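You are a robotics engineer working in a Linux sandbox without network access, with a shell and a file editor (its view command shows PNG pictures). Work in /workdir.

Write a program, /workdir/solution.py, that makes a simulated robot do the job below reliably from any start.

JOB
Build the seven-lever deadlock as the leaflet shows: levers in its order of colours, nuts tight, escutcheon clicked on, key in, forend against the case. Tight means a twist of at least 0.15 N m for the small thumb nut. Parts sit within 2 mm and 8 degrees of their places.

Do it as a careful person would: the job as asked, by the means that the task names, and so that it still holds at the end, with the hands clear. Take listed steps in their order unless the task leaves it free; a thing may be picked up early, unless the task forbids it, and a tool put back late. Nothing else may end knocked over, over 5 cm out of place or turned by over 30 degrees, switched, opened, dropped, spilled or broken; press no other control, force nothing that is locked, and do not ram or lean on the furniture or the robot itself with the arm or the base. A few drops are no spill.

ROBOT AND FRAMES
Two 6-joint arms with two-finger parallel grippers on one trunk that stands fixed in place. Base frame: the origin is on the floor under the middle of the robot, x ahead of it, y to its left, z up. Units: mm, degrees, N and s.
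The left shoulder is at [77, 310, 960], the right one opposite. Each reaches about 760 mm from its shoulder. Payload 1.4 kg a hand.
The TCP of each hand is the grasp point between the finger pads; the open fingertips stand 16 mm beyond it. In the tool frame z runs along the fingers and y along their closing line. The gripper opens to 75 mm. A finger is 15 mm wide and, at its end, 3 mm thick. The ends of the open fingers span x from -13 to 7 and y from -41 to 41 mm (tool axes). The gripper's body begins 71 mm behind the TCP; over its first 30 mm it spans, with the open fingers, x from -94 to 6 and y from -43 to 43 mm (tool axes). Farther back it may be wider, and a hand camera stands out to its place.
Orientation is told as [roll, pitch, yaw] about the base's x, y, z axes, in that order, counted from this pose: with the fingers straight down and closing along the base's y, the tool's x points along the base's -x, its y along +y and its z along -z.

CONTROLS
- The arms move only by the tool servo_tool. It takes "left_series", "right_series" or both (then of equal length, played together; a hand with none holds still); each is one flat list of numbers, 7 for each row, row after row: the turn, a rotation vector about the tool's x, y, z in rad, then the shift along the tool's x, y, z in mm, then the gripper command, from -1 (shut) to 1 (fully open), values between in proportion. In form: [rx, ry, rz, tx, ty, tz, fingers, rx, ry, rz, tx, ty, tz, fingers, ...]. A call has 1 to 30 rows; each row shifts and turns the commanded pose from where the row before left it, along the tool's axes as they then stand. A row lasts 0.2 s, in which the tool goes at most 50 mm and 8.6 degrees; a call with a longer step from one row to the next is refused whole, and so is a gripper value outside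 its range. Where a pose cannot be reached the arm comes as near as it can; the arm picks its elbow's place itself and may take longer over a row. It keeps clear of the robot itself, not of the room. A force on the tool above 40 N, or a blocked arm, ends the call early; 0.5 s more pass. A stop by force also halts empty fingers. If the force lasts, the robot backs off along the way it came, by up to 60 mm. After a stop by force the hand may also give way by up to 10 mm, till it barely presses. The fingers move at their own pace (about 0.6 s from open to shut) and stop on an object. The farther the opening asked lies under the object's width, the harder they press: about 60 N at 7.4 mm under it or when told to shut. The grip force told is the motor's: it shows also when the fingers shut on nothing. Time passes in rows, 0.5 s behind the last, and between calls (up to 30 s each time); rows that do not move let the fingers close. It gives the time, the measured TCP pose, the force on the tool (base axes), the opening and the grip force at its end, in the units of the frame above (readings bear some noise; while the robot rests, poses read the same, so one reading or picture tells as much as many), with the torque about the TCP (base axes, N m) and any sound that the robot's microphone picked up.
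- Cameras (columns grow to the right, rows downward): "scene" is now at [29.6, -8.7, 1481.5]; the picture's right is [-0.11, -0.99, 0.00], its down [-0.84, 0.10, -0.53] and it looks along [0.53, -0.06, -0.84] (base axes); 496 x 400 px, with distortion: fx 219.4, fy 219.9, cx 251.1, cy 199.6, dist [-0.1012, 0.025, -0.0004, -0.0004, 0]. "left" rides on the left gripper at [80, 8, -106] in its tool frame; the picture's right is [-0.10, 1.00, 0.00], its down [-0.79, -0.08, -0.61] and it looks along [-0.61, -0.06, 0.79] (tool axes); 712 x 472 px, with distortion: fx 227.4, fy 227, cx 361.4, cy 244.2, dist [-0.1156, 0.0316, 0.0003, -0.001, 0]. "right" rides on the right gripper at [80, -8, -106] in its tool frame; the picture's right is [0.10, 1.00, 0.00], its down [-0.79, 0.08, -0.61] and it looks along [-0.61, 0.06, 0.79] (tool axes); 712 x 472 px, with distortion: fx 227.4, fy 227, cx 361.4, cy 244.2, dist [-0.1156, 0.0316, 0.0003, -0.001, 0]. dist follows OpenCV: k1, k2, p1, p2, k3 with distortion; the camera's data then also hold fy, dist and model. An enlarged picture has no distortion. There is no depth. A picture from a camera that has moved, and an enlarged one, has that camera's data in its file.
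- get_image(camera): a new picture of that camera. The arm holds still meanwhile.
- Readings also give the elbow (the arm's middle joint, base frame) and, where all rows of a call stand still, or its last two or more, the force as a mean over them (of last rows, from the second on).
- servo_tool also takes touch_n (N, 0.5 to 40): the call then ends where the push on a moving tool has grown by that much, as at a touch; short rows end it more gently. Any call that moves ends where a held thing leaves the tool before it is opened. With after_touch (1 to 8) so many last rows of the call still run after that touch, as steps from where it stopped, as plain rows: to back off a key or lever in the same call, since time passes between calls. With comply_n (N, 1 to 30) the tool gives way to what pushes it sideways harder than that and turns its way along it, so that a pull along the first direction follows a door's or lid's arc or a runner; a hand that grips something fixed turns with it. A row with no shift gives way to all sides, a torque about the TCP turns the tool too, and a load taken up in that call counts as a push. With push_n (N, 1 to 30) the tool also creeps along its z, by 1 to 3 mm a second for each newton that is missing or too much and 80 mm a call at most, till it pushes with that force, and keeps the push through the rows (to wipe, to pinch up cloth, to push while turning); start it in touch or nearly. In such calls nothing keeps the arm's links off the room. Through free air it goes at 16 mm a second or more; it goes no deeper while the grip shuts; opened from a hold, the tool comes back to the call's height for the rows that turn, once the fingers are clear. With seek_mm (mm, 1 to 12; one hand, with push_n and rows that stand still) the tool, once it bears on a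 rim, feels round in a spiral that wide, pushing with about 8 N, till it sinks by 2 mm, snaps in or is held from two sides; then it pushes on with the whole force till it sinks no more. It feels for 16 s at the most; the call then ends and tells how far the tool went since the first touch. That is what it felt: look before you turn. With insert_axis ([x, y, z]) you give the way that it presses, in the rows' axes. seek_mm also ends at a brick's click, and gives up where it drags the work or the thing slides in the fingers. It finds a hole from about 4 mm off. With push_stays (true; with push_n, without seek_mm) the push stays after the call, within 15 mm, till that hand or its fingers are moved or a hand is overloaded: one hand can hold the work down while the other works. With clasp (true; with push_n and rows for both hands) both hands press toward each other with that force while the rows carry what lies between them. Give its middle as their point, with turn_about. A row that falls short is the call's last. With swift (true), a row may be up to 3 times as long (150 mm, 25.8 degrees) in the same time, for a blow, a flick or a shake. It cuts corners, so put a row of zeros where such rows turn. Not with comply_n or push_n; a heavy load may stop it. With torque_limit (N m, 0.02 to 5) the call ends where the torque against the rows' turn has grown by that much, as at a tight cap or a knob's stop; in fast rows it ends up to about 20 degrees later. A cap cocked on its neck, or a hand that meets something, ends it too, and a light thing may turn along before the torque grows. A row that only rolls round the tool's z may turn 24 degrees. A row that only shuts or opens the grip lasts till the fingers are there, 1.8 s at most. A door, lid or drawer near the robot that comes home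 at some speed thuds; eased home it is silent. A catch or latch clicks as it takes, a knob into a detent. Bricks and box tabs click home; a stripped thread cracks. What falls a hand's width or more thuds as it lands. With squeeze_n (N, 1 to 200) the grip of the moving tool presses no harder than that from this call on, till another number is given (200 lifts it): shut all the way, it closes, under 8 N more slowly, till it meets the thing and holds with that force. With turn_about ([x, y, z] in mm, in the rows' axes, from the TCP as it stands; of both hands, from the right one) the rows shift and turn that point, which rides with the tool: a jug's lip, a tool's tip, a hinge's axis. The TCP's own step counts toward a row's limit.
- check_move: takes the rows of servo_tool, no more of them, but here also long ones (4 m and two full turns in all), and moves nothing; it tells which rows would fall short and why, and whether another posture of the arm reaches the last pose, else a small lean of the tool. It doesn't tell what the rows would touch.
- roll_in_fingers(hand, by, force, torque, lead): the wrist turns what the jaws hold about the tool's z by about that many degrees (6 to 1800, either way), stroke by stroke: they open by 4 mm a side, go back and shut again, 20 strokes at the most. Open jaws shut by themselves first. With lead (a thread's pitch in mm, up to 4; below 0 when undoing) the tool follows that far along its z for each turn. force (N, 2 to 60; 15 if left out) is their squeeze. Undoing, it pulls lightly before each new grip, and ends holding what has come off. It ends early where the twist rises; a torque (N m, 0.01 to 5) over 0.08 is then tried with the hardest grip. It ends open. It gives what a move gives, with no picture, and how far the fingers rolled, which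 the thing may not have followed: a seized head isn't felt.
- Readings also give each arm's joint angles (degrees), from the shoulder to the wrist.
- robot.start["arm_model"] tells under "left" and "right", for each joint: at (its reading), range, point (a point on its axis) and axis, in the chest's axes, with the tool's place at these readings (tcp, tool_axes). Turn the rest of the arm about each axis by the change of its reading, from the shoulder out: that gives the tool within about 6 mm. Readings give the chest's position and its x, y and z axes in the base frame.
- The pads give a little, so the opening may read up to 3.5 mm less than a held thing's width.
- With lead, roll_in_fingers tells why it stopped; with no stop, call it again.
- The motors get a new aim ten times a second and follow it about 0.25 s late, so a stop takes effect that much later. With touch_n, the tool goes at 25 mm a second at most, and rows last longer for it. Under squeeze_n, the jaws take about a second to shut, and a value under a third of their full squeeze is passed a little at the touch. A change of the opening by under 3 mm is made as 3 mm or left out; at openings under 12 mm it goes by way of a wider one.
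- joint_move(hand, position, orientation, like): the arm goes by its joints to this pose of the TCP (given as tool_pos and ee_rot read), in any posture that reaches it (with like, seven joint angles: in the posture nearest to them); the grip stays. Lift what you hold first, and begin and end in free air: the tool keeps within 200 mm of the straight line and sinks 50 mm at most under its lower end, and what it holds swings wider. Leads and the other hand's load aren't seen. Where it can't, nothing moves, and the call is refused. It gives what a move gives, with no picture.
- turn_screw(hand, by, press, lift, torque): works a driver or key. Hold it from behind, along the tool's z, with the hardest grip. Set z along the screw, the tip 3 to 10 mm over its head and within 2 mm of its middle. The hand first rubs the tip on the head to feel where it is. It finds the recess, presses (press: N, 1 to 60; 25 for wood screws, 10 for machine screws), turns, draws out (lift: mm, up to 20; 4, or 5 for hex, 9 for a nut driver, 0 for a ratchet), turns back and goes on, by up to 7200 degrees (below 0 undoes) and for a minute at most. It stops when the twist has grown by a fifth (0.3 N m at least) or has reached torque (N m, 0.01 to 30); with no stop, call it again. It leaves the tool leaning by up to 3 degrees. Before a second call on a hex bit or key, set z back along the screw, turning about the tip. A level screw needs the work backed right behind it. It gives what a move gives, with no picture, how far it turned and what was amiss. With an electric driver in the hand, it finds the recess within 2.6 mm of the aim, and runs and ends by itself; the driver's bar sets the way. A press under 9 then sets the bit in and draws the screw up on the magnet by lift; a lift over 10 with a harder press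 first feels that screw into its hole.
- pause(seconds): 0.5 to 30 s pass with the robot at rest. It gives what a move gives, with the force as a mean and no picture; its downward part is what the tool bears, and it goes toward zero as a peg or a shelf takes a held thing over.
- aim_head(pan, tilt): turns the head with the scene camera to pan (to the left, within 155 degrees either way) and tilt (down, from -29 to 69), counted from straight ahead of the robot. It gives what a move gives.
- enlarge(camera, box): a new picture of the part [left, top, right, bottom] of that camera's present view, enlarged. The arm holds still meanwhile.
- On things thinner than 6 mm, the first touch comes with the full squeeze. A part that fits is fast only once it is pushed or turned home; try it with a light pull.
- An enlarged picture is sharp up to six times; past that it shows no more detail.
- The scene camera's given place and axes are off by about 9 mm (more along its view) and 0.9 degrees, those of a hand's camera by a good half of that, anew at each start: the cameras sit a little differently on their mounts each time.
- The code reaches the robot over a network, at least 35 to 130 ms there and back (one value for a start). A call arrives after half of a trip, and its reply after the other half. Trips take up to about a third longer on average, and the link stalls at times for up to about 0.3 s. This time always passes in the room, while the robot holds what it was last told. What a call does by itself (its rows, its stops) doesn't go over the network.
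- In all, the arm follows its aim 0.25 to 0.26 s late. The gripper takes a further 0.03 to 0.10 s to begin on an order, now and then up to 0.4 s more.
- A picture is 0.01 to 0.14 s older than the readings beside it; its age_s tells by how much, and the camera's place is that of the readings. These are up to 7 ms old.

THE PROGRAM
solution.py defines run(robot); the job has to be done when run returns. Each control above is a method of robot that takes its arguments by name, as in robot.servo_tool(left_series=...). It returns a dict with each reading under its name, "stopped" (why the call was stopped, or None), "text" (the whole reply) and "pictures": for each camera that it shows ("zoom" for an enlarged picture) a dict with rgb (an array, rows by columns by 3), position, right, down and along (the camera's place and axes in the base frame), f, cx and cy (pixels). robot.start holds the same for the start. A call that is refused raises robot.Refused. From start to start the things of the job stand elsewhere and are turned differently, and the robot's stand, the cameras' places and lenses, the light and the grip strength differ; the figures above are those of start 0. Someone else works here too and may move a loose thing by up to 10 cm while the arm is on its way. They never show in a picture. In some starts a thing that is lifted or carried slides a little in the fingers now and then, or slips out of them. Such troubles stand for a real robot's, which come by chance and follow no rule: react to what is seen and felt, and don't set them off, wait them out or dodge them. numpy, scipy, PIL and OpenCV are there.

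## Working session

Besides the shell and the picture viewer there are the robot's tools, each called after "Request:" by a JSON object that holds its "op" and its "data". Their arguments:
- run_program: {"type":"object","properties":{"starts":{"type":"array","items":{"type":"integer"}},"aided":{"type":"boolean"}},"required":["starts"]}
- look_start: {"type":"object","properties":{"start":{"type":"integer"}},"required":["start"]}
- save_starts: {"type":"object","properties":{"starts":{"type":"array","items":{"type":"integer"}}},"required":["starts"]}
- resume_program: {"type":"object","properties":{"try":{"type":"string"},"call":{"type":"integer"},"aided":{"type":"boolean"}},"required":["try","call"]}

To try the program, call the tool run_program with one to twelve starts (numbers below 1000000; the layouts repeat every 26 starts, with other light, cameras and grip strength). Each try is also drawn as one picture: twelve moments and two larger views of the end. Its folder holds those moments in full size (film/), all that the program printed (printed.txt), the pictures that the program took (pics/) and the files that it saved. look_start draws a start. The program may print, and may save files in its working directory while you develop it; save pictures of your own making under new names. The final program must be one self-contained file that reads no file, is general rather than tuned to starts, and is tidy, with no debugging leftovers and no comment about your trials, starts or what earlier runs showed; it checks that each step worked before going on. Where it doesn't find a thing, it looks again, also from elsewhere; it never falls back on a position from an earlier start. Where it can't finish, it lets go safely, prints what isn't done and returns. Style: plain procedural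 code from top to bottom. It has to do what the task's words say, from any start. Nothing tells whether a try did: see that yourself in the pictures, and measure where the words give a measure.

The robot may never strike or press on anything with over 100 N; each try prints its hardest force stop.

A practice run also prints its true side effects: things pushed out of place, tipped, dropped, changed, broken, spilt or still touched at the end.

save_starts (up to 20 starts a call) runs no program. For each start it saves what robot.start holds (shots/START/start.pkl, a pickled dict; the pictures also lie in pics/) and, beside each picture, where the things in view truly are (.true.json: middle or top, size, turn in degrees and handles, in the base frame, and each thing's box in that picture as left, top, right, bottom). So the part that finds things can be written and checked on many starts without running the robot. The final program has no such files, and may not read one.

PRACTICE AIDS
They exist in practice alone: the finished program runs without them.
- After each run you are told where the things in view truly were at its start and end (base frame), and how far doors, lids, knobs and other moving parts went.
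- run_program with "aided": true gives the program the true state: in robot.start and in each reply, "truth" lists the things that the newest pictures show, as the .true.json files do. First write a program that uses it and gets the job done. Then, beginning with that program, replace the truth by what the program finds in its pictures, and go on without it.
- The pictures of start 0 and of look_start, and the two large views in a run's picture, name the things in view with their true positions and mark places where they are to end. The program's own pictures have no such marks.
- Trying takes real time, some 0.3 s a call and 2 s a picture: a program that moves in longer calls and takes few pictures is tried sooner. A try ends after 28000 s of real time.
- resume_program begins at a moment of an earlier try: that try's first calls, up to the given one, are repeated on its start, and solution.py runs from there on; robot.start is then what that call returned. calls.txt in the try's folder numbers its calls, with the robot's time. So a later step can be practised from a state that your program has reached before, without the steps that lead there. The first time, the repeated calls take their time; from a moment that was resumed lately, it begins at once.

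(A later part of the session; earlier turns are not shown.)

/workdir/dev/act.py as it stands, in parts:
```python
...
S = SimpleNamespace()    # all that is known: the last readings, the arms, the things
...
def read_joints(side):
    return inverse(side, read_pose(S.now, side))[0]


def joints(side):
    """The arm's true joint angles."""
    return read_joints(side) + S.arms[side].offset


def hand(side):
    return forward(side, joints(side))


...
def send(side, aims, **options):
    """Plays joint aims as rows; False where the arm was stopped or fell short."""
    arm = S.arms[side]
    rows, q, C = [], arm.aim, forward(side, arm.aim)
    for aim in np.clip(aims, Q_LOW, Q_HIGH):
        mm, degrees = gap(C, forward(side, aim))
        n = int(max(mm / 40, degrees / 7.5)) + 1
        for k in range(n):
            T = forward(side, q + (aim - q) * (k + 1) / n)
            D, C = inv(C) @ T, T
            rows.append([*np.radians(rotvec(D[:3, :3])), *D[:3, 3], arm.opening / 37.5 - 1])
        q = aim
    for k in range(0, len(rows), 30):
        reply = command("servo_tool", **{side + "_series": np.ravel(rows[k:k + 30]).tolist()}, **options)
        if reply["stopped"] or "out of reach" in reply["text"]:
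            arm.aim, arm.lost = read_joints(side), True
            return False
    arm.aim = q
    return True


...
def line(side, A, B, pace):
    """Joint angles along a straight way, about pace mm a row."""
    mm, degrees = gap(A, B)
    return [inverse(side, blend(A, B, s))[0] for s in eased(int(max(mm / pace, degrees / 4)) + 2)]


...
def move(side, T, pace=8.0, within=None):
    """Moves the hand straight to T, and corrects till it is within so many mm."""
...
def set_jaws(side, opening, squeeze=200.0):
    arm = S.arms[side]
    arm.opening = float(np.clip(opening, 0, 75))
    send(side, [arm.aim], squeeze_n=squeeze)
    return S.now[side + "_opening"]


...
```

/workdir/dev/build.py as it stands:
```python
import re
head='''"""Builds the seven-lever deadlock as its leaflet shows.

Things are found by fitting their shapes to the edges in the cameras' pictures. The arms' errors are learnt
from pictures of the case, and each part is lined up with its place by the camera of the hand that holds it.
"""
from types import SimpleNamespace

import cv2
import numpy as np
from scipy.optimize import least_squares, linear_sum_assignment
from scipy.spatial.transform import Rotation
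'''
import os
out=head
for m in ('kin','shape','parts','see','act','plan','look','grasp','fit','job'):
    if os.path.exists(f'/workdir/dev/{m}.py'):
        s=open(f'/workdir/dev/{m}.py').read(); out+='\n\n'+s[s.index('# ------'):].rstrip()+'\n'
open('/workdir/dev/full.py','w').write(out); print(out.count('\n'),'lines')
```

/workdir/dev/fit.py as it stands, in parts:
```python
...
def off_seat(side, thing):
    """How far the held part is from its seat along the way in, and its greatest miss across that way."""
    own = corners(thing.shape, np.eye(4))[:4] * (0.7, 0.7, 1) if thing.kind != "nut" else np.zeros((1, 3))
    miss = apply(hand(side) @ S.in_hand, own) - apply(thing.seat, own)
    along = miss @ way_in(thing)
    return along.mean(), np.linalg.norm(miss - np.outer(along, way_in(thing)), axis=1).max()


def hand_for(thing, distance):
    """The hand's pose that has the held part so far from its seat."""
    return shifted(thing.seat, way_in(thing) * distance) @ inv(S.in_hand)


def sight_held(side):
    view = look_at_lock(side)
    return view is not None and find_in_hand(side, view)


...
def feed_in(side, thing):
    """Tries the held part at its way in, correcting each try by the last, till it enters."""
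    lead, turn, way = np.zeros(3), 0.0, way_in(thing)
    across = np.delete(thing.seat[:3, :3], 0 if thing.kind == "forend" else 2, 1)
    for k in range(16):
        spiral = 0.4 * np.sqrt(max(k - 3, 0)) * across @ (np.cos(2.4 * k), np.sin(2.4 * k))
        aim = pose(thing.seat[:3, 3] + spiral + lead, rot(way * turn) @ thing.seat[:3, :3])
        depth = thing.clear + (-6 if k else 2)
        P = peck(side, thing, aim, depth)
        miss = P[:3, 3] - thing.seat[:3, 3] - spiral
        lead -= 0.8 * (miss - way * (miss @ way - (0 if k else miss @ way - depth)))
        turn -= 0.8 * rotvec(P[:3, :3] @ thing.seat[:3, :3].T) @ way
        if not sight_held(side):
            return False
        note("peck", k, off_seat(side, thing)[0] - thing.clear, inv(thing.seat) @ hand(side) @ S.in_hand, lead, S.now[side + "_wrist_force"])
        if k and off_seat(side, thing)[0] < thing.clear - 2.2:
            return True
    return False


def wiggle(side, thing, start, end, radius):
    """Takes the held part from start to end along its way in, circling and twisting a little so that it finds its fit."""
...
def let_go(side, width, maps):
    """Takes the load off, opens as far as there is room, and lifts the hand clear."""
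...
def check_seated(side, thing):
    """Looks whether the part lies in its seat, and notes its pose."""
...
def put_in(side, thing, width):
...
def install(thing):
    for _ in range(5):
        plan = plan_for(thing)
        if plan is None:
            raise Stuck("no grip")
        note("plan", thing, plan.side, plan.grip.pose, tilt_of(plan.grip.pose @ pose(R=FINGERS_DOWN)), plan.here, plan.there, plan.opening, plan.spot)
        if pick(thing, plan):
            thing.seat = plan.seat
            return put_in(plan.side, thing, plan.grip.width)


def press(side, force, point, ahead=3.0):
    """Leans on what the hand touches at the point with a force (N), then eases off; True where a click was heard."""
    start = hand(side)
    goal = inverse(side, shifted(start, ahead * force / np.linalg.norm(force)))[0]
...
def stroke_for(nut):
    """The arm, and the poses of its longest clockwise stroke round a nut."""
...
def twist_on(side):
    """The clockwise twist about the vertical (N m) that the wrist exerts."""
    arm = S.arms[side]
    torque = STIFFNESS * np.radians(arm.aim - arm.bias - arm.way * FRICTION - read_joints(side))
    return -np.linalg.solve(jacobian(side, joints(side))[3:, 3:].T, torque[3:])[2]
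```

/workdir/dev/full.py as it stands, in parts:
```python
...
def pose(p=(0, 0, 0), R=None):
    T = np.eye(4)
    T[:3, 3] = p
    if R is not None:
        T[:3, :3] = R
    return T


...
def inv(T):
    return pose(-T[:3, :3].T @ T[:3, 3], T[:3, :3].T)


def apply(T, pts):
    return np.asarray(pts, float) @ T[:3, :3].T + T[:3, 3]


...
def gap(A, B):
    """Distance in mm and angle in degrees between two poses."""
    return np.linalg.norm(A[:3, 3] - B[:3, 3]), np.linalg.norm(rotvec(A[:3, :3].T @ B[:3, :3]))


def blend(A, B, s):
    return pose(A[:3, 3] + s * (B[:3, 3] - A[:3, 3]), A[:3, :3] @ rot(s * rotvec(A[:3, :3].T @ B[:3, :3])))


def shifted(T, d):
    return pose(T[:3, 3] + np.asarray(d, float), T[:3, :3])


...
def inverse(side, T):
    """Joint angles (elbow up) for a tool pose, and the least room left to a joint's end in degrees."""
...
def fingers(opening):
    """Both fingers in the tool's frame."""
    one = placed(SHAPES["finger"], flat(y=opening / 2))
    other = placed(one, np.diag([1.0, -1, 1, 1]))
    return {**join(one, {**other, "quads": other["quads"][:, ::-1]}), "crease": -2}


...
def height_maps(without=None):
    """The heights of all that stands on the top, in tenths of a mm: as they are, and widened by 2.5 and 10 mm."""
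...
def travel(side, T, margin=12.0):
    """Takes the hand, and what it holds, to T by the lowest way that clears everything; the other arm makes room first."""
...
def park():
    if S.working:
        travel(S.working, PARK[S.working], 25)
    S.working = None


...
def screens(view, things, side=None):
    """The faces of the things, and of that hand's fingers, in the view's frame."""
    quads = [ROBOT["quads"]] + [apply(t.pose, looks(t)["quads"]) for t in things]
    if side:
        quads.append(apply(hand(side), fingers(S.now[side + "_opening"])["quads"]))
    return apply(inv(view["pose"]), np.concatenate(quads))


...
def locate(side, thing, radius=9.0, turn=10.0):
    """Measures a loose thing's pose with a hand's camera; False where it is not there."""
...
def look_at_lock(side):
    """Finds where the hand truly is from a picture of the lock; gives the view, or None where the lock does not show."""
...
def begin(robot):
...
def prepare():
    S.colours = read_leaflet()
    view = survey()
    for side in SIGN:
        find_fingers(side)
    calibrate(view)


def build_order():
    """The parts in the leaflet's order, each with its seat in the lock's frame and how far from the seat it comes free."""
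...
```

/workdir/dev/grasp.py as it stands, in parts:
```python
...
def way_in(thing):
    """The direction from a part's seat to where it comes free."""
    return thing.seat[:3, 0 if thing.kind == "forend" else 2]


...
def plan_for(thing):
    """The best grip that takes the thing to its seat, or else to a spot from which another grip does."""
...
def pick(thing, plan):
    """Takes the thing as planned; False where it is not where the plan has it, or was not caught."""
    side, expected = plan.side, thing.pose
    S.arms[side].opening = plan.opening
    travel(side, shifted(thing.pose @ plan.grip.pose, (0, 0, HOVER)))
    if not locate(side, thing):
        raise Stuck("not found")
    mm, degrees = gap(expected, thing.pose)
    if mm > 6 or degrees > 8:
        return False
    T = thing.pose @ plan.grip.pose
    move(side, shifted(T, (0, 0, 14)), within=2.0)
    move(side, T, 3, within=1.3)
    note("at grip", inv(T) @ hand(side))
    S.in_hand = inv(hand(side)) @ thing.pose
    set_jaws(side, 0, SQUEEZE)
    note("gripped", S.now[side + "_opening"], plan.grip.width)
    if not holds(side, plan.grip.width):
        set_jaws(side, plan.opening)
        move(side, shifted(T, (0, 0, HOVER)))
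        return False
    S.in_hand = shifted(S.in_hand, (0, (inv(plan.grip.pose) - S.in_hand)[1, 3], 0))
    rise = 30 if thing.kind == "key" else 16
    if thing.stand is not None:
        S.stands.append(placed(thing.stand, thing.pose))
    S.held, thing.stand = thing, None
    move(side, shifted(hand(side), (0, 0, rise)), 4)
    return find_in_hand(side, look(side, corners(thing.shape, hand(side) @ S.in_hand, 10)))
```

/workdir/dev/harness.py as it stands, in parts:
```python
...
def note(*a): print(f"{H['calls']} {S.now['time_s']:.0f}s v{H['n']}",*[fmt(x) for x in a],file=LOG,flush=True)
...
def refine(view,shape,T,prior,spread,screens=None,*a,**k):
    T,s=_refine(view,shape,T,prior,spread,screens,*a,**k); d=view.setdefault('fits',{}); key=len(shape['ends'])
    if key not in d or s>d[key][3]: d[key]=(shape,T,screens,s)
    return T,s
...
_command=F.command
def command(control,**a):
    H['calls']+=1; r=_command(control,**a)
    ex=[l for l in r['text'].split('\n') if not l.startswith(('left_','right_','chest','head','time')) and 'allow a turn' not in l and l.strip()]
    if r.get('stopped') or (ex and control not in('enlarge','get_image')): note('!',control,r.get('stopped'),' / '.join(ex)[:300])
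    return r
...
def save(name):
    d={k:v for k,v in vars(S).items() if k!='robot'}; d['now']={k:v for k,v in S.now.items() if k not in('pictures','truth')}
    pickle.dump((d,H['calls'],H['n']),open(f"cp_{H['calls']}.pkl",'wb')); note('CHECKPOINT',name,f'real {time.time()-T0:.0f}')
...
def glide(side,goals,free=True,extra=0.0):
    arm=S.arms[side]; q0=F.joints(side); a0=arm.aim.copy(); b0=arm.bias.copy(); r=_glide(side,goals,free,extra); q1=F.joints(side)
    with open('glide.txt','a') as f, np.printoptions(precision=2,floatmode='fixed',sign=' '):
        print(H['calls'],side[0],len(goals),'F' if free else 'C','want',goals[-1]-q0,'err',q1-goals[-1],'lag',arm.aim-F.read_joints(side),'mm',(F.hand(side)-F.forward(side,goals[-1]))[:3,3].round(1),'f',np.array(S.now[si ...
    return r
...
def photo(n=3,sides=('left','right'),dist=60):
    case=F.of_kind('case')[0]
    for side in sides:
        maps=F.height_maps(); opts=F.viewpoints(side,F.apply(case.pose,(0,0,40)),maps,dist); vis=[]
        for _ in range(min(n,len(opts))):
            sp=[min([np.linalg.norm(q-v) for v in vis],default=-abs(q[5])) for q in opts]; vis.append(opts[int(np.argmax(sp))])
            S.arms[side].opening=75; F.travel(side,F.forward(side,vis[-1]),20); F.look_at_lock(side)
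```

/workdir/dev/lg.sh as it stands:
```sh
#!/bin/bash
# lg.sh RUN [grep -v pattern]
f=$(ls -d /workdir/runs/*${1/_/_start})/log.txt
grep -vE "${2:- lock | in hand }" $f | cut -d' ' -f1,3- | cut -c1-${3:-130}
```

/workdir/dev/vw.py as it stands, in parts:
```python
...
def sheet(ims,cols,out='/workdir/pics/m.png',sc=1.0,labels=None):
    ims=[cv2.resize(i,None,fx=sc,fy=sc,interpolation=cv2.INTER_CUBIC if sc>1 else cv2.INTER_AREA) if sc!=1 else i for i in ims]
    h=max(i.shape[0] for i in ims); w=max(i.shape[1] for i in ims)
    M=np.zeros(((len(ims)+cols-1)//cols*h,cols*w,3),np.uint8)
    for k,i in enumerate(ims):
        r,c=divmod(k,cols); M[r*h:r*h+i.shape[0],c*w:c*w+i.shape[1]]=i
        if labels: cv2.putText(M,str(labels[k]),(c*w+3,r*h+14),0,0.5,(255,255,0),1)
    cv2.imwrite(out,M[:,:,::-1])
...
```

```bash
cd /workdir/dev; python3 - <<'E'
import re
s=open('act.py').read()
s=s.replace('''def command(control''','''class Slipped(Exception):
    """The held part has left the fingers."""


def command(control''',1)
s=s.replace('''        if reply["stopped"] or "out of reach" in reply["text"]:
            arm.aim, arm.lost = read_joints(side), True
            return False
''','''        gone = S.held is not None and ("left the tool" in reply["text"] or reply[side + "_opening"] < 0.4 * S.width)
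        if gone or reply["stopped"] or "out of reach" in reply["text"]:
            arm.aim, arm.lost = read_joints(side), True
            if gone:
                raise Slipped
            return False
''')
open('act.py','w').write(s)
s=open('grasp.py').read()
s=s.replace("    S.held, thing.stand = thing, None\n","    S.held, S.width, thing.stand = thing, S.now[side + \"_opening\"], None\n")
open('grasp.py','w').write(s)
s=open('fit.py').read()
s=s.replace("lead -= 0.8 * (miss - way * (miss @ way - (0 if k else miss @ way - depth)))","lead -= 0.8 * (miss - way * (miss @ way if k else depth))")
s=s.replace('''        if pick(thing, plan):
            thing.seat = plan.seat
            return put_in(plan.side, thing, plan.grip.width)
''','''        try:
            if pick(thing, plan):
                thing.seat = plan.seat
                return put_in(plan.side, thing, plan.grip.width)
        except Slipped:
            note("SLIPPED", thing, inv(thing.pose) @ hand(plan.side) @ S.in_hand)
            S.held = None
''')
open('fit.py','w').write(s)
E
python3 build.py
cat > ../solution.py <<'E'
import sys; sys.path.insert(0,'/workdir/dev')
from harness import *
def touch(t):
    plan=F.plan_for(t); side=plan.side; S.arms[side].opening=plan.opening
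    F.travel(side,F.shifted(t.pose@plan.grip.pose,(0,0,35))); F.locate(side,t)
    T=t.pose@plan.grip.pose; F.move(side,F.shifted(T,(0,0,14)),within=2.0)
    low=F.apply(T,F.TIP_CORNERS)[:,2].min()-740
    F.glide(side,F.line(side,F.hand(side),F.shifted(T,(0,0,-low-8)),2),False)
    note('TOUCH',t,F.apply(F.hand(side),F.TIP_CORNERS)[:,2].min()-740,S.now[side+'_wrist_force'])
    F.move(side,F.shifted(T,(0,0,30)))
def bring(t):
    plan=F.plan_for(t); side=plan.side; note('plan',t,side,plan.grip.pose,plan.here,plan.there,plan.spot)
    if not F.pick(t,plan):
        plan=F.plan_for(t); side=plan.side; note(F.pick(t,plan))
    t.seat=plan.seat
    F.travel(side,F.shifted(F.hand_for(t,t.clear+4),(0,0,6))); F.sight_held(side); note('fed',F.feed_in(side,t))
    return side,plan
def down(side,t,n):
    for k in range(n):
        d=F.off_seat(side,t)[0]; F.wiggle(side,t,d,max(d-8,-5),0); note('down',F.off_seat(side,t),S.now[side+'_wrist_force'])
def nut(t):
    side,plan=bring(t); down(side,t,2); d=F.off_seat(side,t)[0]
    F.let_go(side,plan.grip.width,F.height_maps()); t.pose=F.shifted(t.seat,(0,0,d)); save('nut on')
    side,run=F.stroke_for(t); note(side,len(run),run[0],run[-1]); S.arms[side].opening=40
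    F.travel(side,F.shifted(run[0],(0,0,20))); F.look_at_lock(side); F.move(side,run[0],3,within=1.5)
    n=0
    for k in range(20):
        v=F.look_at_lock(side); g=F.inv(v['pose'])@t.pose
        T,s=F.refine(v,t.shape,g,g,(.3,.3,.01,.5,.5,3),F.screens(v,[],side)); t.pose=v['pose']@T
        sq=(10,10,15,25,40,60,200)[n]
        F.set_jaws(side,0,sq); z0=F.hand(side)[2,3]
        qs=[F.inverse(side,F.shifted(F.blend(a,b,s),(0,0,-2.5)))[0] for a,b in zip(run,run[1:]) for s in (0.7,)]+[F.inverse(side,F.shifted(run[-1],(0,0,-2.5)))[0]]
        F.glide(side,qs,False); tw=F.twist_on(side)
        note('stroke',k,'h',t.pose[2,3]-t.seat[2,3],s,'sq',sq,S.now[side+'_gripper_force'],'dz',F.hand(side)[2,3]-z0,'twist',tw,S.now[side+'_moment'][2],S.now[side+'_opening'],F.gap(F.hand(side),run[-1]))
        F.glide(side,[F.joints(side)]*2,False); F.set_jaws(side,40); F.glide(side,[F.inverse(side,T)[0] for T in run[::-1]])
        if tw>0.1 or n: n+=1
        if n==7: break
    F.move(side,F.shifted(run[0],(0,0,30))); t.built=True
def snap(t):
    side,plan=bring(t); down(side,t,2 if t.kind!='key' else 5); save(t.kind+' in')
    for f in (5,10,16,22,28) if t.kind!='key' else (3,):
        c=F.press(side,-f*F.way_in(t),(F.hand(side)@S.in_hand)[:3,3]+(0,0,17*(t.kind=='forend'))); F.sight_held(side); note('pressed',f,c,F.off_seat(side,t))
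        if c: break
    F.let_go(side,plan.grip.width,F.height_maps()); F.check_seated(side,t)
@guard
def run(robot):
    F.begin(robot); F.prepare(); S.order=O=F.build_order(); save('ready')
    for f,k in ((touch,0),(touch,1),(touch,10),(touch,12),(F.install,0),(F.install,1),(F.install,9),(nut,10),(snap,12),(snap,13),(snap,14)):
        try: f(O[k]); save(O[k].kind)
        except Exception:
            LOG.write(traceback.format_exc()[-500:]); S.held=None
            if f is F.install: return
    photo(2); F.park()
E
```

```text
1485 lines
```

Request:
{"op": "run_program", "data": {"starts": [4,0]}}

```text
start 4: the program ran to its end; ended at 967 s after 432 calls; force stops 1, the hardest at 40 N; side effects: none; picture: runs/023_start4/film.png
truly, at the start (base frame, mm): deadlock slide middle [294.0, 26.0, 751.0], turned 102.0 degrees; key guide middle [452.0, -313.0, 751.0], turned 174.0 degrees; deadlock lever middle [365.0, 241.0, 759.0], turned 179.0 degrees; deadlock lever middle [513.0, 305.0, 759.0], turned -177.0 degrees; deadlock lever middle [371.0, 357.0, 759.0], turned 178.0 degrees; deadlock lever middle [526.0, 190.0, 759.0], turned -172.0 degrees; deadlock lever middle [362.0, 183.0, 759.0], turned 174.0 degrees; deadlock lever middle [368.0, 299.0, 759.0], turned 178.0 degrees; deadlock lever middle [520.0, 247.0, 759.0], turned -172.0 degrees; deadlock cover middle [344.0, -174.0, 760.0], turned -121.0 degrees; deadlock key middle [538.0, -81.0, 781.0], turned -104.0 degrees; deadlock forend middle [547.0, -292.0, 763.0], turned -98.0 degrees; small thumb nut middle [262.0, -148.0, 745.0], turned -124.0 degrees; small thumb nut middle [476.0, -383.0, 745.0], turned -64.0 degrees; keyhole escutcheon middle [373.0, -308.0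, 746.0], turned -67.0 degrees; cover rest middle [344.0, -174.0, 749.0], turned -121.0 degrees
truly, at the end (base frame, mm): deadlock slide middle [445.0, -19.0, 776.0], turned -90.0 degrees; key guide middle [420.0, -1.0, 776.0], turned -90.0 degrees; deadlock lever middle [365.0, 241.0, 759.0], turned 179.0 degrees; deadlock lever middle [513.0, 305.0, 759.0], turned -177.0 degrees; deadlock lever middle [371.0, 357.0, 759.0], turned 178.0 degrees; deadlock lever middle [526.0, 190.0, 759.0], turned -172.0 degrees; deadlock lever middle [362.0, 183.0, 759.0], turned 174.0 degrees; deadlock lever middle [368.0, 299.0, 759.0], turned 178.0 degrees; deadlock lever middle [520.0, 247.0, 759.0], turned -172.0 degrees; deadlock cover middle [435.0, -5.0, 790.0], turned -90.0 degrees; deadlock key middle [422.0, -1.0, 800.0], turned -89.0 degrees; deadlock forend middle [547.0, -292.0, 763.0], turned -98.0 degrees; small thumb nut middle [262.0, -148.0, 745.0], turned -124.0 degrees; small thumb nut middle [418.0, 34.0, 798.0], turned -114.0 degrees; keyhole escutcheon middle [420.0, -1.0, 796.0], turned -90.0 degrees; latch plate middle [335.0, -661.0, 760.0], turned 3.0 degrees

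start 0: the program ran to its end; ended at 279 s after 141 calls; force stops 0; side effects: lev cover is still touched; picture: runs/023_start0/film.png
truly, at the start (base frame, mm): deadlock slide middle [428.0, -296.0, 751.0], turned 108.0 degrees; key guide middle [450.0, -3.0, 751.0], turned -79.0 degrees; deadlock lever middle [428.0, 257.0, 759.0], turned -160.0 degrees; deadlock lever middle [596.0, 258.0, 759.0], turned 164.0 degrees; deadlock lever middle [391.0, 367.0, 759.0], turned -161.0 degrees; deadlock lever middle [571.0, 145.0, 759.0], turned 169.0 degrees; deadlock lever middle [446.0, 202.0, 759.0], turned -165.0 degrees; deadlock lever middle [409.0, 312.0, 759.0], turned -161.0 degrees; deadlock lever middle [583.0, 202.0, 759.0], turned 169.0 degrees; deadlock cover middle [416.0, -130.0, 760.0], turned -98.0 degrees; deadlock key middle [674.0, -136.0, 781.0], turned -68.0 degrees; deadlock forend middle [721.0, -309.0, 763.0], turned -73.0 degrees; small thumb nut middle [556.0, -249.0, 745.0], turned 98.0 degrees; small thumb nut middle [597.0, -337.0, 745.0], turned 122.0 degrees; keyhole escutcheon middle [504.0, -191.0, 746.0], turned 160.0 degrees; long lever rest middle [418.0, 284.0, 749.0], turned -72.0 degrees
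truly, at the end (base frame, mm): deadlock slide middle [545.0, -19.0, 776.0], turned -90.0 degrees; key guide middle [520.0, -1.0, 776.0], turned -90.0 degrees; deadlock lever middle [428.0, 257.0, 759.0], turned -160.0 degrees; deadlock lever middle [596.0, 258.0, 759.0], turned 164.0 degrees; deadlock lever middle [391.0, 367.0, 759.0], turned -161.0 degrees; deadlock lever middle [571.0, 145.0, 759.0], turned 169.0 degrees; deadlock lever middle [446.0, 202.0, 759.0], turned -165.0 degrees; deadlock lever middle [409.0, 312.0, 759.0], turned -161.0 degrees; deadlock lever middle [583.0, 202.0, 759.0], turned 169.0 degrees; deadlock cover middle [537.0, -8.0, 807.0], turned -90.0 degrees; deadlock key middle [674.0, -136.0, 781.0], turned -68.0 degrees; deadlock forend middle [721.0, -309.0, 763.0], turned -73.0 degrees; small thumb nut middle [556.0, -249.0, 745.0], turned 98.0 degrees; small thumb nut middle [597.0, -337.0, 745.0], turned 122.0 degrees; keyhole escutcheon middle [504.0, -191.0, 746.0], turned 160.0 degrees; cover rest middle [416.0, -130.0, 749.0], turned -98.0 degrees
```

```bash
cd /workdir; dev/lg.sh 23_4 ' lock | in hand |at grip|CHECK' 175 | tail -n +1; echo; dev/lg.sh 23_0 ' lock |at grip|CHECK' 150 | grep -E -A30 "TOUCH|plan cover" | grep -vE "peck|sink|in hand (gu|sl)" | tail -32
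```

```text
56 v18 locate guide (0.93 0.65) [2.5 -0.1 -2.1|-0.1 -0.2 4.8]
58 v18 TOUCH guide -0.23 (-1.30 -0.50 5.20)
62 v19 locate slide (0.87) [0.4 -0.2 2.3|0.0 0.3 1.0]
64 v19 TOUCH slide 2.59 (-3.00 -5.70 4.30)
68 v20 locate nut (0.62) [-2.2 -1.7 -2.0|-0.1 0.3 0.5]
70 v20 TOUCH nut 0.86 (-2.80 1.00 3.70)
73 v21 locate escutcheon (0.63 0.78) [2.5 2.0 -2.6|0.2 0.2 -169.6]
options)
 File "/workdir/dev/harness.py", line 47, in command
   H['calls']+=1; r=_command(control,**a)
                    ~~~~~~~~^^^^^^^^^^^^^
 File "/workdir/dev/full.py", line 561, in command
   reply = getattr(S.robot, control)(**args)
          ~~~~~~~~~~~~^^
Refused: 26 steps farther than a row can; nothing moved
74 v21 plan guide right [0.0 0.4 28.0|127.3 -127.3 -0.0] 0.00 0.00 0.00 34.00 None
76 v22 locate guide (0.92) [0.2 -1.9 -2.2|-0.2 -0.2 0.3]
79 v22 gripped 15.30 16.00
86 v25 peck 0 0.65 [-2.1 -0.9 4.6|0.5 -0.1 -0.1] [-0.3 -0.4  0.6] (1.00 1.30 2.00)
88 v26 peck 1 0.57 [1.3 -1.0 4.6|-0.1 -0.4 0.0] [0.6 0.1 0.6] (2.00 0.30 4.60)
90 v27 peck 2 -2.76 [0.3 -0.4 1.2|-0.2 -0.1 -0.0] [1.  0.5 0.6] (-1.70 -1.40 4.80)
91 v27 sink 0 1.24 1.38 0.75 (0.50 0.70 3.00)
92 v27 sink 1 1.38 1.55 0.26 (-0.80 -0.40 0.70)
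93 v27 sink 2 1.55 1.24 1.40 (-6.80 -4.30 1.50)
97 v29 peck 0 0.39 [0.7 -0.9 4.4|-0.1 -0.2 0.1] [0.7 0.8 1.6] (0.50 -0.30 0.30)
99 v30 peck 1 -2.68 [0.4 -1.0 1.3|-0.1 -0.3 -0.2] [0.9 0.8 1.6] (3.80 2.70 2.50)
100 v30 sink 0 1.32 0.80 1.38 (2.40 1.60 4.90)
100 v30 before release 0 (0.80 1.38)
105 v31 seated guide 0.88 [0.3 -0.4 0.6|0.5 0.1 0.0]
105 v31 plan slide right [49.5 0.0 19.3|-0.0 -168.0 -0.0] 12.00 2.36 3.04 43.60 None
107 v32 locate slide (0.88) [0.6 -0.1 2.5|-0.0 0.2 0.0]
111 v32 gripped 25.50 25.60
118 v35 peck 0 0.04 [0.7 -0.9 26.4|0.1 -0.2 -0.2] [0.5 0.8 1.5] (-0.40 0.20 -1.60)
120 v36 peck 1 -5.99 [0.4 -0.4 20.4|-0.3 -0.6 -0.0] [0.8 1.2 1.5] (0.00 0.10 -1.10)
121 v36 sink 0 20.41 11.07 0.80 (0.30 0.30 -0.90)
122 v36 sink 0 11.07 2.50 0.74 (0.10 0.60 -0.40)
123 v36 sink 0 2.50 0.08 0.69 (0.00 0.40 1.80)
123 v36 before release 0 (0.08 0.69)
128 v37 seated slide 0.88 [-0.0 -0.4 0.4|-0.2 0.2 0.1]
128 v37 plan cover right [1.3 -0.0 15.1|-179.3 0.0 15.7] 10.00 0.40 0.68 75 None
131 v38 locate cover (0.68 0.61) [-0.7 -1.1 -3.6|0.1 -0.4 0.6]
134 v38 gripped 57.20 58.00
140 v41 peck 0 0.13 [-1.8 -3.3 15.2|0.1 -0.2 0.5] [1.2 0.3 1.2] (1.50 0.70 -0.10)
142 v42 peck 1 -3.71 [0.0 0.6 11.4|0.1 -0.1 -0.1] [0.8 0.2 1.2] (0.00 -0.10 0.30)
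143 v42 sink 0 11.39 5.12 0.63 (-1.70 -1.10 0.90)
144 v42 sink 0 5.12 0.17 0.55 (-0.10 -0.10 2.70)
144 v42 before release 2.20 (0.17 0.55)
149 v43 seated cover 0.56 [-0.7 0.1 -1.8|0.4 1.0 -0.3]
149 v43 plan nut right [0.4 0.0 19.0|0.0 180.0 0.0] 0.00 0.00 None
151 v44 locate nut (0.62) [0.5 -0.0 -1.5|-0.1 0.3 0.0]
157 v44 gripped 19.70 20.50
164 v47 peck 0 1.14 [-1.5 -2.0 12.2|-0.8 0.2 -0.0] [1.1 0.6 0.7] (-0.10 0.10 -0.10)
166 v48 peck 1 -4.38 [-0.3 0.5 6.7|-0.4 0.3 0.1] [ 1.2 -0.5  0.7] (-1.30 -1.00 1.00)
166 v48 fed True
167 v48 down (5.03 1.69) (2.50 0.20 4.10)
168 v48 down (5.03 0.89) (1.50 0.40 3.80)
171 v48 right 16 [427.9 34.9 813.7|-168.8 45.2 22.2] [423.8 36.0 813.7|0.0 165.0 0.0]
179 v50 stroke 0 h 4.78 0.74 sq 10 9.60 dz -0.66 twist 0.02 0.05 20.40 (3.48 0.25)
187 v51 stroke 1 h 4.30 0.73 sq 10 11.60 dz -0.17 twist 0.06 0.05 20.00 (2.15 0.46)
194 v52 stroke 2 h 3.95 0.77 sq 10 6.10 dz -0.45 twist -0.02 0.07 20.10 (2.79 0.32)
202 v53 stroke 3 h 3.62 0.74 sq 10 7.40 dz -0.13 twist 0.06 0.05 20.40 (2.83 0.81)
209 v54 stroke 4 h 3.31 0.75 sq 10 12.00 dz -0.03 twist 0.08 0.04 20.10 (2.62 0.51)
217 v55 stroke 5 h 2.97 0.76 sq 10 6.80 dz -0.68 twist -0.00 0.01 20.20 (1.19 0.10)
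225 v56 stroke 6 h 2.63 0.74 sq 10 6.70 dz -1.19 twist -0.02 0.08 20.40 (2.33 0.27)
232 v57 stroke 7 h 2.33 0.72 sq 10 11.10 dz -1.07 twist 0.04 0.04 20.40 (1.81 0.27)
239 v58 stroke 8 h 1.90 0.71 sq 10 11.70 dz -0.48 twist -0.03 0.02 20.00 (1.44 0.12)
246 v59 stroke 9 h 1.54 0.77 sq 10 11.90 dz -0.65 twist 0.02 0.05 20.10 (1.90 0.40)
253 v60 stroke 10 h 1.21 0.74 sq 10 7.80 dz -1.19 twist 0.03 0.02 20.50 (3.11 0.16)
260 v61 stroke 11 h 0.85 0.74 sq 10 12.00 dz -0.39 twist 0.08 0.06 20.10 (3.66 0.47)
268 v62 stroke 12 h 0.59 0.73 sq 10 6.30 dz -0.79 twist 0.03 0.03 20.20 (3.08 0.52)
275 v63 stroke 13 h 0.19 0.74 sq 10 6.10 dz -0.71 twist 0.07 0.11 20.40 (2.92 0.65)
282 v64 stroke 14 h -0.07 0.75 sq 10 9.90 dz 0.26 twist 0.18 0.11 20.20 (2.89 1.06)
289 v65 stroke 15 h -0.29 0.71 sq 10 7.40 dz -0.71 twist 0.03 0.16 20.50 (4.02 0.31)
296 v66 stroke 16 h -0.33 0.73 sq 15 14.40 dz -0.47 twist 0.18 0.20 20.00 (2.83 1.01)
304 v67 stroke 17 h -0.28 0.74 sq 25 21.50 dz -0.68 twist 0.16 0.07 19.80 (2.87 1.08)
311 v68 ! servo_tool stopped in row 24 (right hand): the held thing left the tool; the commanded pose is now the measured one stopped in row 24 (right hand): the held thing le
311 v68 stroke 18 h -0.27 0.74 sq 40 3.60 dz 3.54 twist -0.11 0.04 0.00 (20.72 30.44)
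318 v69 ! servo_tool stopped in row 10 (right hand): the held thing left the tool; the commanded pose is now the measured one stopped in row 10 (right hand): the held thing le
318 v69 stroke 19 h -0.19 0.72 sq 60 43.40 dz 2.26 twist -0.11 0.02 0.00 (14.01 103.07)
323 v69 plan escutcheon right [-0.0 -1.3 21.6|-122.0 122.0 10.7] 0.40 0.00 None
327 v70 locate escutcheon (0.73) [3.6 -0.6 -3.1|-0.3 -0.1 -0.0]
330 v70 gripped 21.20 21.60
336 v73 peck 0 -0.66 [-0.8 -1.5 3.3|-0.7 -0.3 0.3] [ 0.1 -0.   2. ] (0.10 0.60 0.20)
338 v74 peck 1 -0.44 [-1.1 -0.8 3.6|-0.3 0.0 0.1] [ 0.5 -0.7  2. ] (1.10 -0.10 3.20)
340 v75 peck 2 -0.32 [0.5 -0.5 3.7|-0.5 -0.2 -0.2] [ 0.6 -0.3  2. ] (0.80 1.10 4.10)
342 v76 peck 3 -0.25 [-1.0 1.2 3.8|-0.1 0.1 0.0] [ 0.5 -2.   2. ] (0.80 2.00 3.60)
344 v77 peck 4 -0.06 [0.9 -0.9 3.9|-0.1 -0.1 -0.1] [ 0.4 -0.1  2. ] (-0.80 0.60 1.80)
346 v78 peck 5 -0.36 [-0.3 0.2 3.6|0.1 0.1 0.0] [ 0.1 -0.8  2. ] (0.60 1.40 4.40)
348 v79 peck 6 -0.06 [-0.1 2.1 3.9|-0.0 0.1 -0.1] [-1.1 -0.4  2. ] (-0.80 0.20 3.40)
350 v80 peck 7 -0.09 [-0.2 -1.2 3.9|-0.3 -0.0 0.2] [-1.  -0.6  2. ] (-0.10 0.40 2.90)
352 v81 peck 8 -0.16 [0.3 0.6 3.8|-0.1 -0.0 -0.2] [-0.9 -1.   2. ] (0.10 -0.70 2.60)
354 v82 peck 9 -0.30 [-0.4 0.9 3.7|-0.2 0.0 -0.0] [-1.4 -0.9  2. ] (-1.60 -1.60 3.60)
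356 v83 peck 10 -0.06 [-0.2 -2.1 3.9|-0.2 0.2 -0.1] [-0.6 -1.   2. ] (-0.40 -0.80 2.60)
358 v84 peck 11 -0.20 [1.7 0.7 3.8|-0.2 -0.1 0.3] [ 0.1 -0.5  2. ] (1.70 0.80 6.50)
360 v85 peck 12 -0.34 [-1.8 -0.7 3.7|0.1 0.1 -0.2] [-0.5 -0.6  2. ] (3.40 2.90 4.00)
362 v86 peck 13 -0.19 [1.0 -2.6 3.8|-0.4 0.1 -0.1] [ 1.4 -1.1  2. ] (2.50 2.30 3.20)
364 v87 peck 14 -0.39 [-0.5 2.1 3.6|-0.1 -0.1 0.2] [ 1.  -0.7  2. ] (0.40 -0.50 4.50)
366 v88 peck 15 -0.14 [-0.2 -0.5 3.9|-0.2 0.1 0.1] [ 0.3 -0.8  2. ] (0.50 0.30 2.60)
366 v88 fed False
367 v88 down (3.77 1.00) (-0.60 -0.60 3.90)
368 v88 down (3.67 0.68) (0.40 0.10 4.80)
369 v88 press [-0. -0. -5.] (-0.30 -1.10 6.70) [-0.3 -0.4 -0.3] 0.24 False
371 v89 pressed 5 False (3.96 0.67)
372 v89 press [ -0.  -0. -10.] (0.10 0.20 10.70) [-0.6 -1.  -1.5] 0.23 False
374 v90 pressed 10 False (3.65 0.48)
375 v90 ! servo_tool stopped in row 14 (right hand): the force on the tool passed its limit at 40 N (the readings are from after the stop); the commanded pose is now the measu
375 v90 press [ -0.  -0. -16.] (0.70 -0.10 0.00) [ 0.3  0.3 -2.2] 0.39 False
376 v90 ! servo_tool None stops so far: 1, the hardest at 40 N
377 v91 pressed 16 False (0.97 1.20)
378 v91 ! servo_tool None stops so far: 1, the hardest at 40 N
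378 v91 press [ -0.  -0. -22.] (-0.60 0.90 23.70) [-2.  -2.6 -4.2] 0.89 False
379 v91 ! servo_tool None stops so far: 1, the hardest at 40 N
380 v92 pressed 22 False (0.60 1.46)
381 v92 ! servo_tool None stops so far: 1, the hardest at 40 N
381 v92 press [ -0.  -0. -28.] (1.40 1.70 29.10) [-4.8 -3.6 -9. ] 1.63 False
382 v92 ! servo_tool None stops so far: 1, the hardest at 40 N
383 v93 pressed 28 False (0.41 1.50)
384 v93 ! servo_tool None stops so far: 1, the hardest at 40 N
385 v93 ! servo_tool None stops so far: 1, the hardest at 40 N
386 v93 ! servo_tool None stops so far: 1, the hardest at 40 N
387 v93 ! servo_tool None stops so far: 1, the hardest at 40 N
388 v94 seated escutcheon 0.71 [-0.7 -0.2 1.4|1.6 0.0 0.7]
388 v94 plan key right [-0.0 -3.7 68.7|-114.0 114.0 24.2] 1.12 0.00 None
389 v94 ! servo_tool None stops so far: 1, the hardest at 40 N
390 v94 ! joint_move None stops so far: 1, the hardest at 40 N
391 v94 ! servo_tool None stops so far: 1, the hardest at 40 N
392 v95 locate key (0.85) [1.9 1.3 -0.5|-0.1 -0.2 -0.2]
393 v95 ! servo_tool None stops so far: 1, the hardest at 40 N
394 v95 ! servo_tool None stops so far: 1, the hardest at 40 N
395 v95 ! servo_tool None stops so far: 1, the hardest at 40 N
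396 v95 ! servo_tool None stops so far: 1, the hardest at 40 N
396 v95 gripped 3.00 3.70
397 v95 ! servo_tool None stops so far: 1, the hardest at 40 N
399 v96 ! servo_tool None stops so far: 1, the hardest at 40 N
401 v97 ! servo_tool None stops so far: 1, the hardest at 40 N
402 v98 peck 0 1.45 [-1.3 -2.5 36.4|-0.3 -0.3 0.2] [ 0.8 -0.   0.7] (0.10 0.30 1.00)
403 v98 ! servo_tool None stops so far: 1, the hardest at 40 N
404 v99 peck 1 -2.66 [0.4 0.5 32.3|0.1 0.1 0.3] [0.1 0.2 0.7] (-1.00 0.60 0.40)
404 v99 fed True
405 v99 ! servo_tool None stops so far: 1, the hardest at 40 N
405 v99 down (24.63 0.98) (-0.10 -0.50 1.00)
406 v99 ! servo_tool None stops so far: 1, the hardest at 40 N
406 v99 down (17.25 0.54) (0.70 1.30 -0.30)
407 v99 ! servo_tool None stops so far: 1, the hardest at 40 N
407 v99 down (10.11 0.38) (0.10 0.30 1.10)
408 v99 ! servo_tool None stops so far: 1, the hardest at 40 N
408 v99 down (1.90 0.90) (-0.40 0.20 0.20)
409 v99 ! servo_tool None stops so far: 1, the hardest at 40 N
409 v99 down (0.42 0.59) (0.30 1.10 3.90)
410 v99 ! servo_tool None stops so far: 1, the hardest at 40 N
410 v99 press [-0. -0. -3.] (0.00 0.60 5.80) [-0.2 -0.2 -0.3] 0.10 False
411 v99 ! servo_tool None stops so far: 1, the hardest at 40 N
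412 v100 pressed 3 False (0.12 0.74)
413 v100 ! servo_tool None stops so far: 1, the hardest at 40 N
414 v100 ! servo_tool None stops so far: 1, the hardest at 40 N
415 v100 ! servo_tool None stops so far: 1, the hardest at 40 N
416 v100 ! servo_tool None stops so far: 1, the hardest at 40 N
417 v101 seated key 0.58 [0.1 -0.7 -0.5|-0.2 -0.9 -0.3]
417 v101 plan forend right [-0.0 35.5 36.8|-118.1 118.1 17.7] 2.68 0.68 None
418 v101 ! servo_tool None stops so far: 1, the hardest at 40 N
419 v102 locate forend (0.94 0.94) [2.5 -0.4 -1.4|0.6 -0.2 -179.8]
Traceback recent call last):
 File "solution.py", line 49, in run
   try: f(O[k]); save(O[k].kind)
        ~^^^^^^
 File "solution.py", line 40, in snap
   side,plan=bring(t); down(side,t,2 if t.kind!='key' else 5); save(t.kind+' in')
             ~~~~~^^^
 File "solution.py", line 14, in bring
   plan=F.plan_for(t); side=plan.side; note(F.pick(t,plan))
                            ^^^^^^^^^
AttributeError: object has no attribute 'side'
420 v102 ! servo_tool None stops so far: 1, the hardest at 40 N
421 v102 ! servo_tool None stops so far: 1, the hardest at 40 N
423 v103 ! servo_tool None stops so far: 1, the hardest at 40 N
425 v104 ! servo_tool None stops so far: 1, the hardest at 40 N
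426 v104 ! servo_tool None stops so far: 1, the hardest at 40 N
428 v105 ! servo_tool None stops so far: 1, the hardest at 40 N
429 v105 ! servo_tool None stops so far: 1, the hardest at 40 N
431 v106 ! servo_tool None stops so far: 1, the hardest at 40 N
432 v106 ! servo_tool None stops so far: 1, the hardest at 40 N

56 v18 TOUCH guide 0.06 (-1.70 -1.00 5.50)
60 v19 locate slide (0.75) [1.2 0.9 -1.2|0.1 0.1 -0.1]
62 v19 TOUCH slide 0.31 (-2.50 2.50 6.50)
66 v20 locate nut (0.65) [-0.3 -0.9 -1.9|-0.1 0.3 0.3]
68 v20 TOUCH nut 0.35 (-2.20 0.10 4.60)
71 v21 locate escutcheon (0.67 0.56) [0.2 -0.5 -1.7|-0.0 0.0 4.3]
73 v21 TOUCH escutcheon 0.31 (-3.20 -1.20 5.60)
74 v21 plan guide right [-0.0 -3.7 28.7|-114.0 114.0 24.2] 24.00 1.12 0.00 34.00 None
76 v22 locate guide (0.85) [0.1 -0.1 1.8|-0.1 0.7 0.3]
81 v22 gripped 15.00 16.00
98 v30 before release 0 (1.12 1.66)
103 v31 seated guide 0.80 [0.5 -0.2 0.7|0.7 -0.1 -0.5]
103 v31 plan slide right [51.6 0.0 19.1|-0.0 -155.0 -0.0] 25.00 2.25 0.53 43.60 None
106 v32 locate slide (0.72) [1.0 -0.3 -1.6|0.1 0.1 0.1]
111 v32 gripped 25.50 25.60
--
130 v37 plan cover right [4.8 -0.0 14.8|-173.5 0.0 48.1] 31.00 2.45 0.83 75 None
133 v38 locate cover (0.50 0.50) [-3.2 -0.2 -0.7|-0.1 0.8 0.4]
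137 v38 gripped 57.20 58.00
139 v39 in hand cover 0.40 [0.3 -0.1 1.5|-0.6 1.2 -0.1]
141 v40 in hand cover 0.24 [4.2 -1.4 -0.4|0.2 1.2 0.2]
Traceback recent call last):
 File "solution.py", line 49, in run
   try: f(O[k]); save(O[k].kind)
        ~^^^^^^
 File "/workdir/dev/full.py", line 1399, in install
   return put_in(plan.side, thing, plan.grip.width)
 File "/workdir/dev/full.py", line 1378, in put_in
   raise Stuck("lost it")
full.Stuck: it
```

View /workdir/runs/023_start4/film.png

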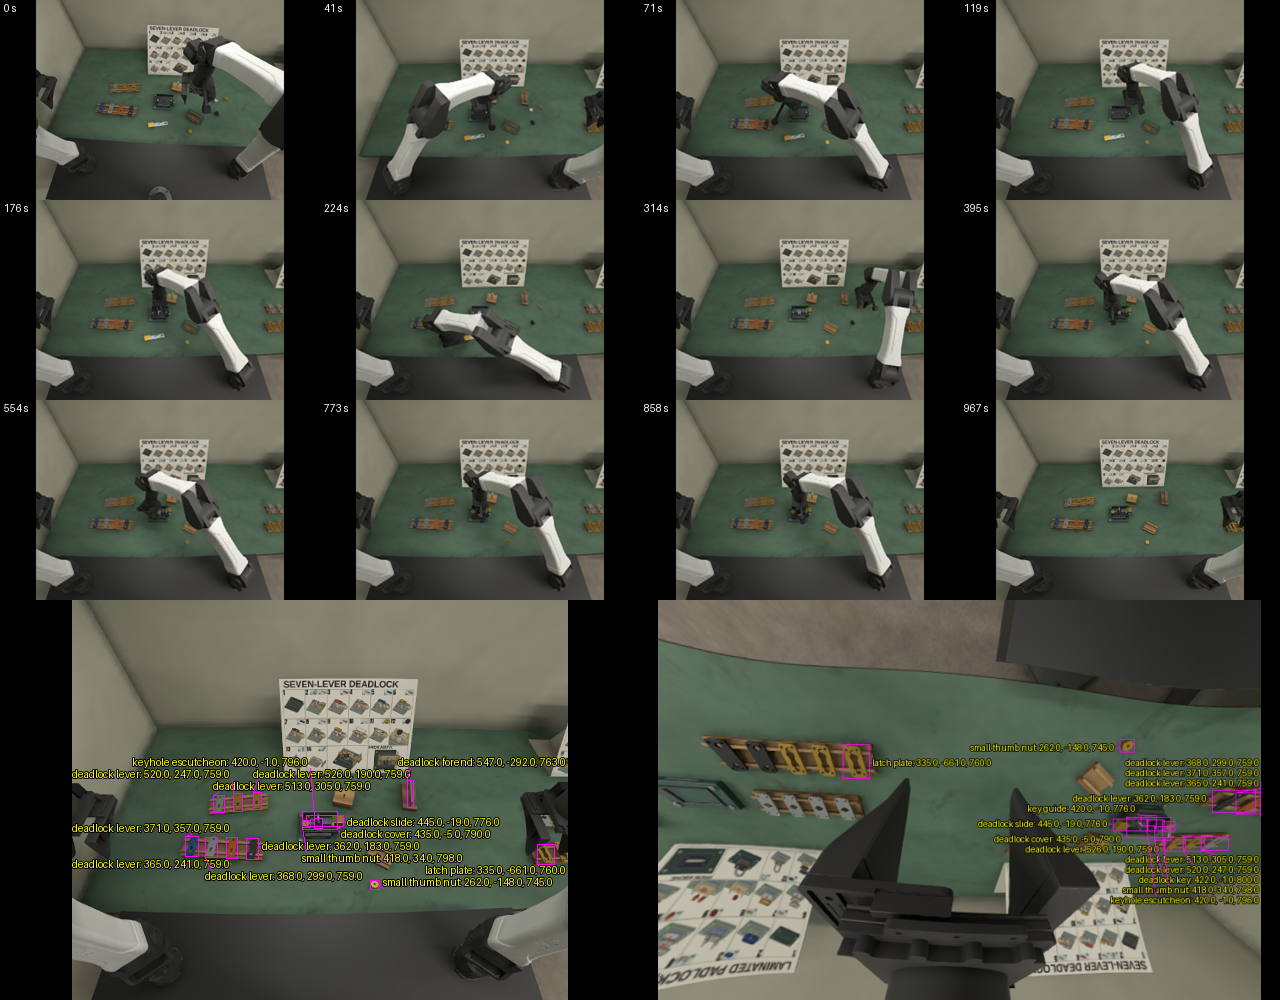

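```bash
cd /workdir; grep -E "^375 .*! servo" runs/023_start4/log.txt | cut -c200-600; sed -i "s/ex=\[l for l in r\['text'\].split('\\\\n') if not l.startswith(('left_','right_','chest','head','time'))/ex=[l for l in r['text'].split('\\\\n') if not l.startswith(('left_','right_','chest','head','time','stops so far','stopped in'))/; s/note('!',control,r.get('stopped'),/note('!',control,str(r.get('stopped'))[:110],/" dev/harness.py; grep -c "stops so far" dev/harness.py; python3 - <<'E'
import cv2,sys
sys.path.insert(0,'/workdir/dev')
from vw import sheet
r='/workdir/runs/023_start'
ids=[('4',70),('4',94),('4',102),('0',38),('0',39),('0',40)]
sheet([cv2.imread(f'{r}{a}/v/{i}.jpg')[...,::-1] for a,i in ids],3,sc=0.9,labels=[i for a,i in ids])
E
```

```text
r: 1, the hardest at 40 N / stopped in row 14 (right hand): the force on the tool passed its limit at 40 N (the readings are from after the stop); the commanded pose is now the measured one
1
```

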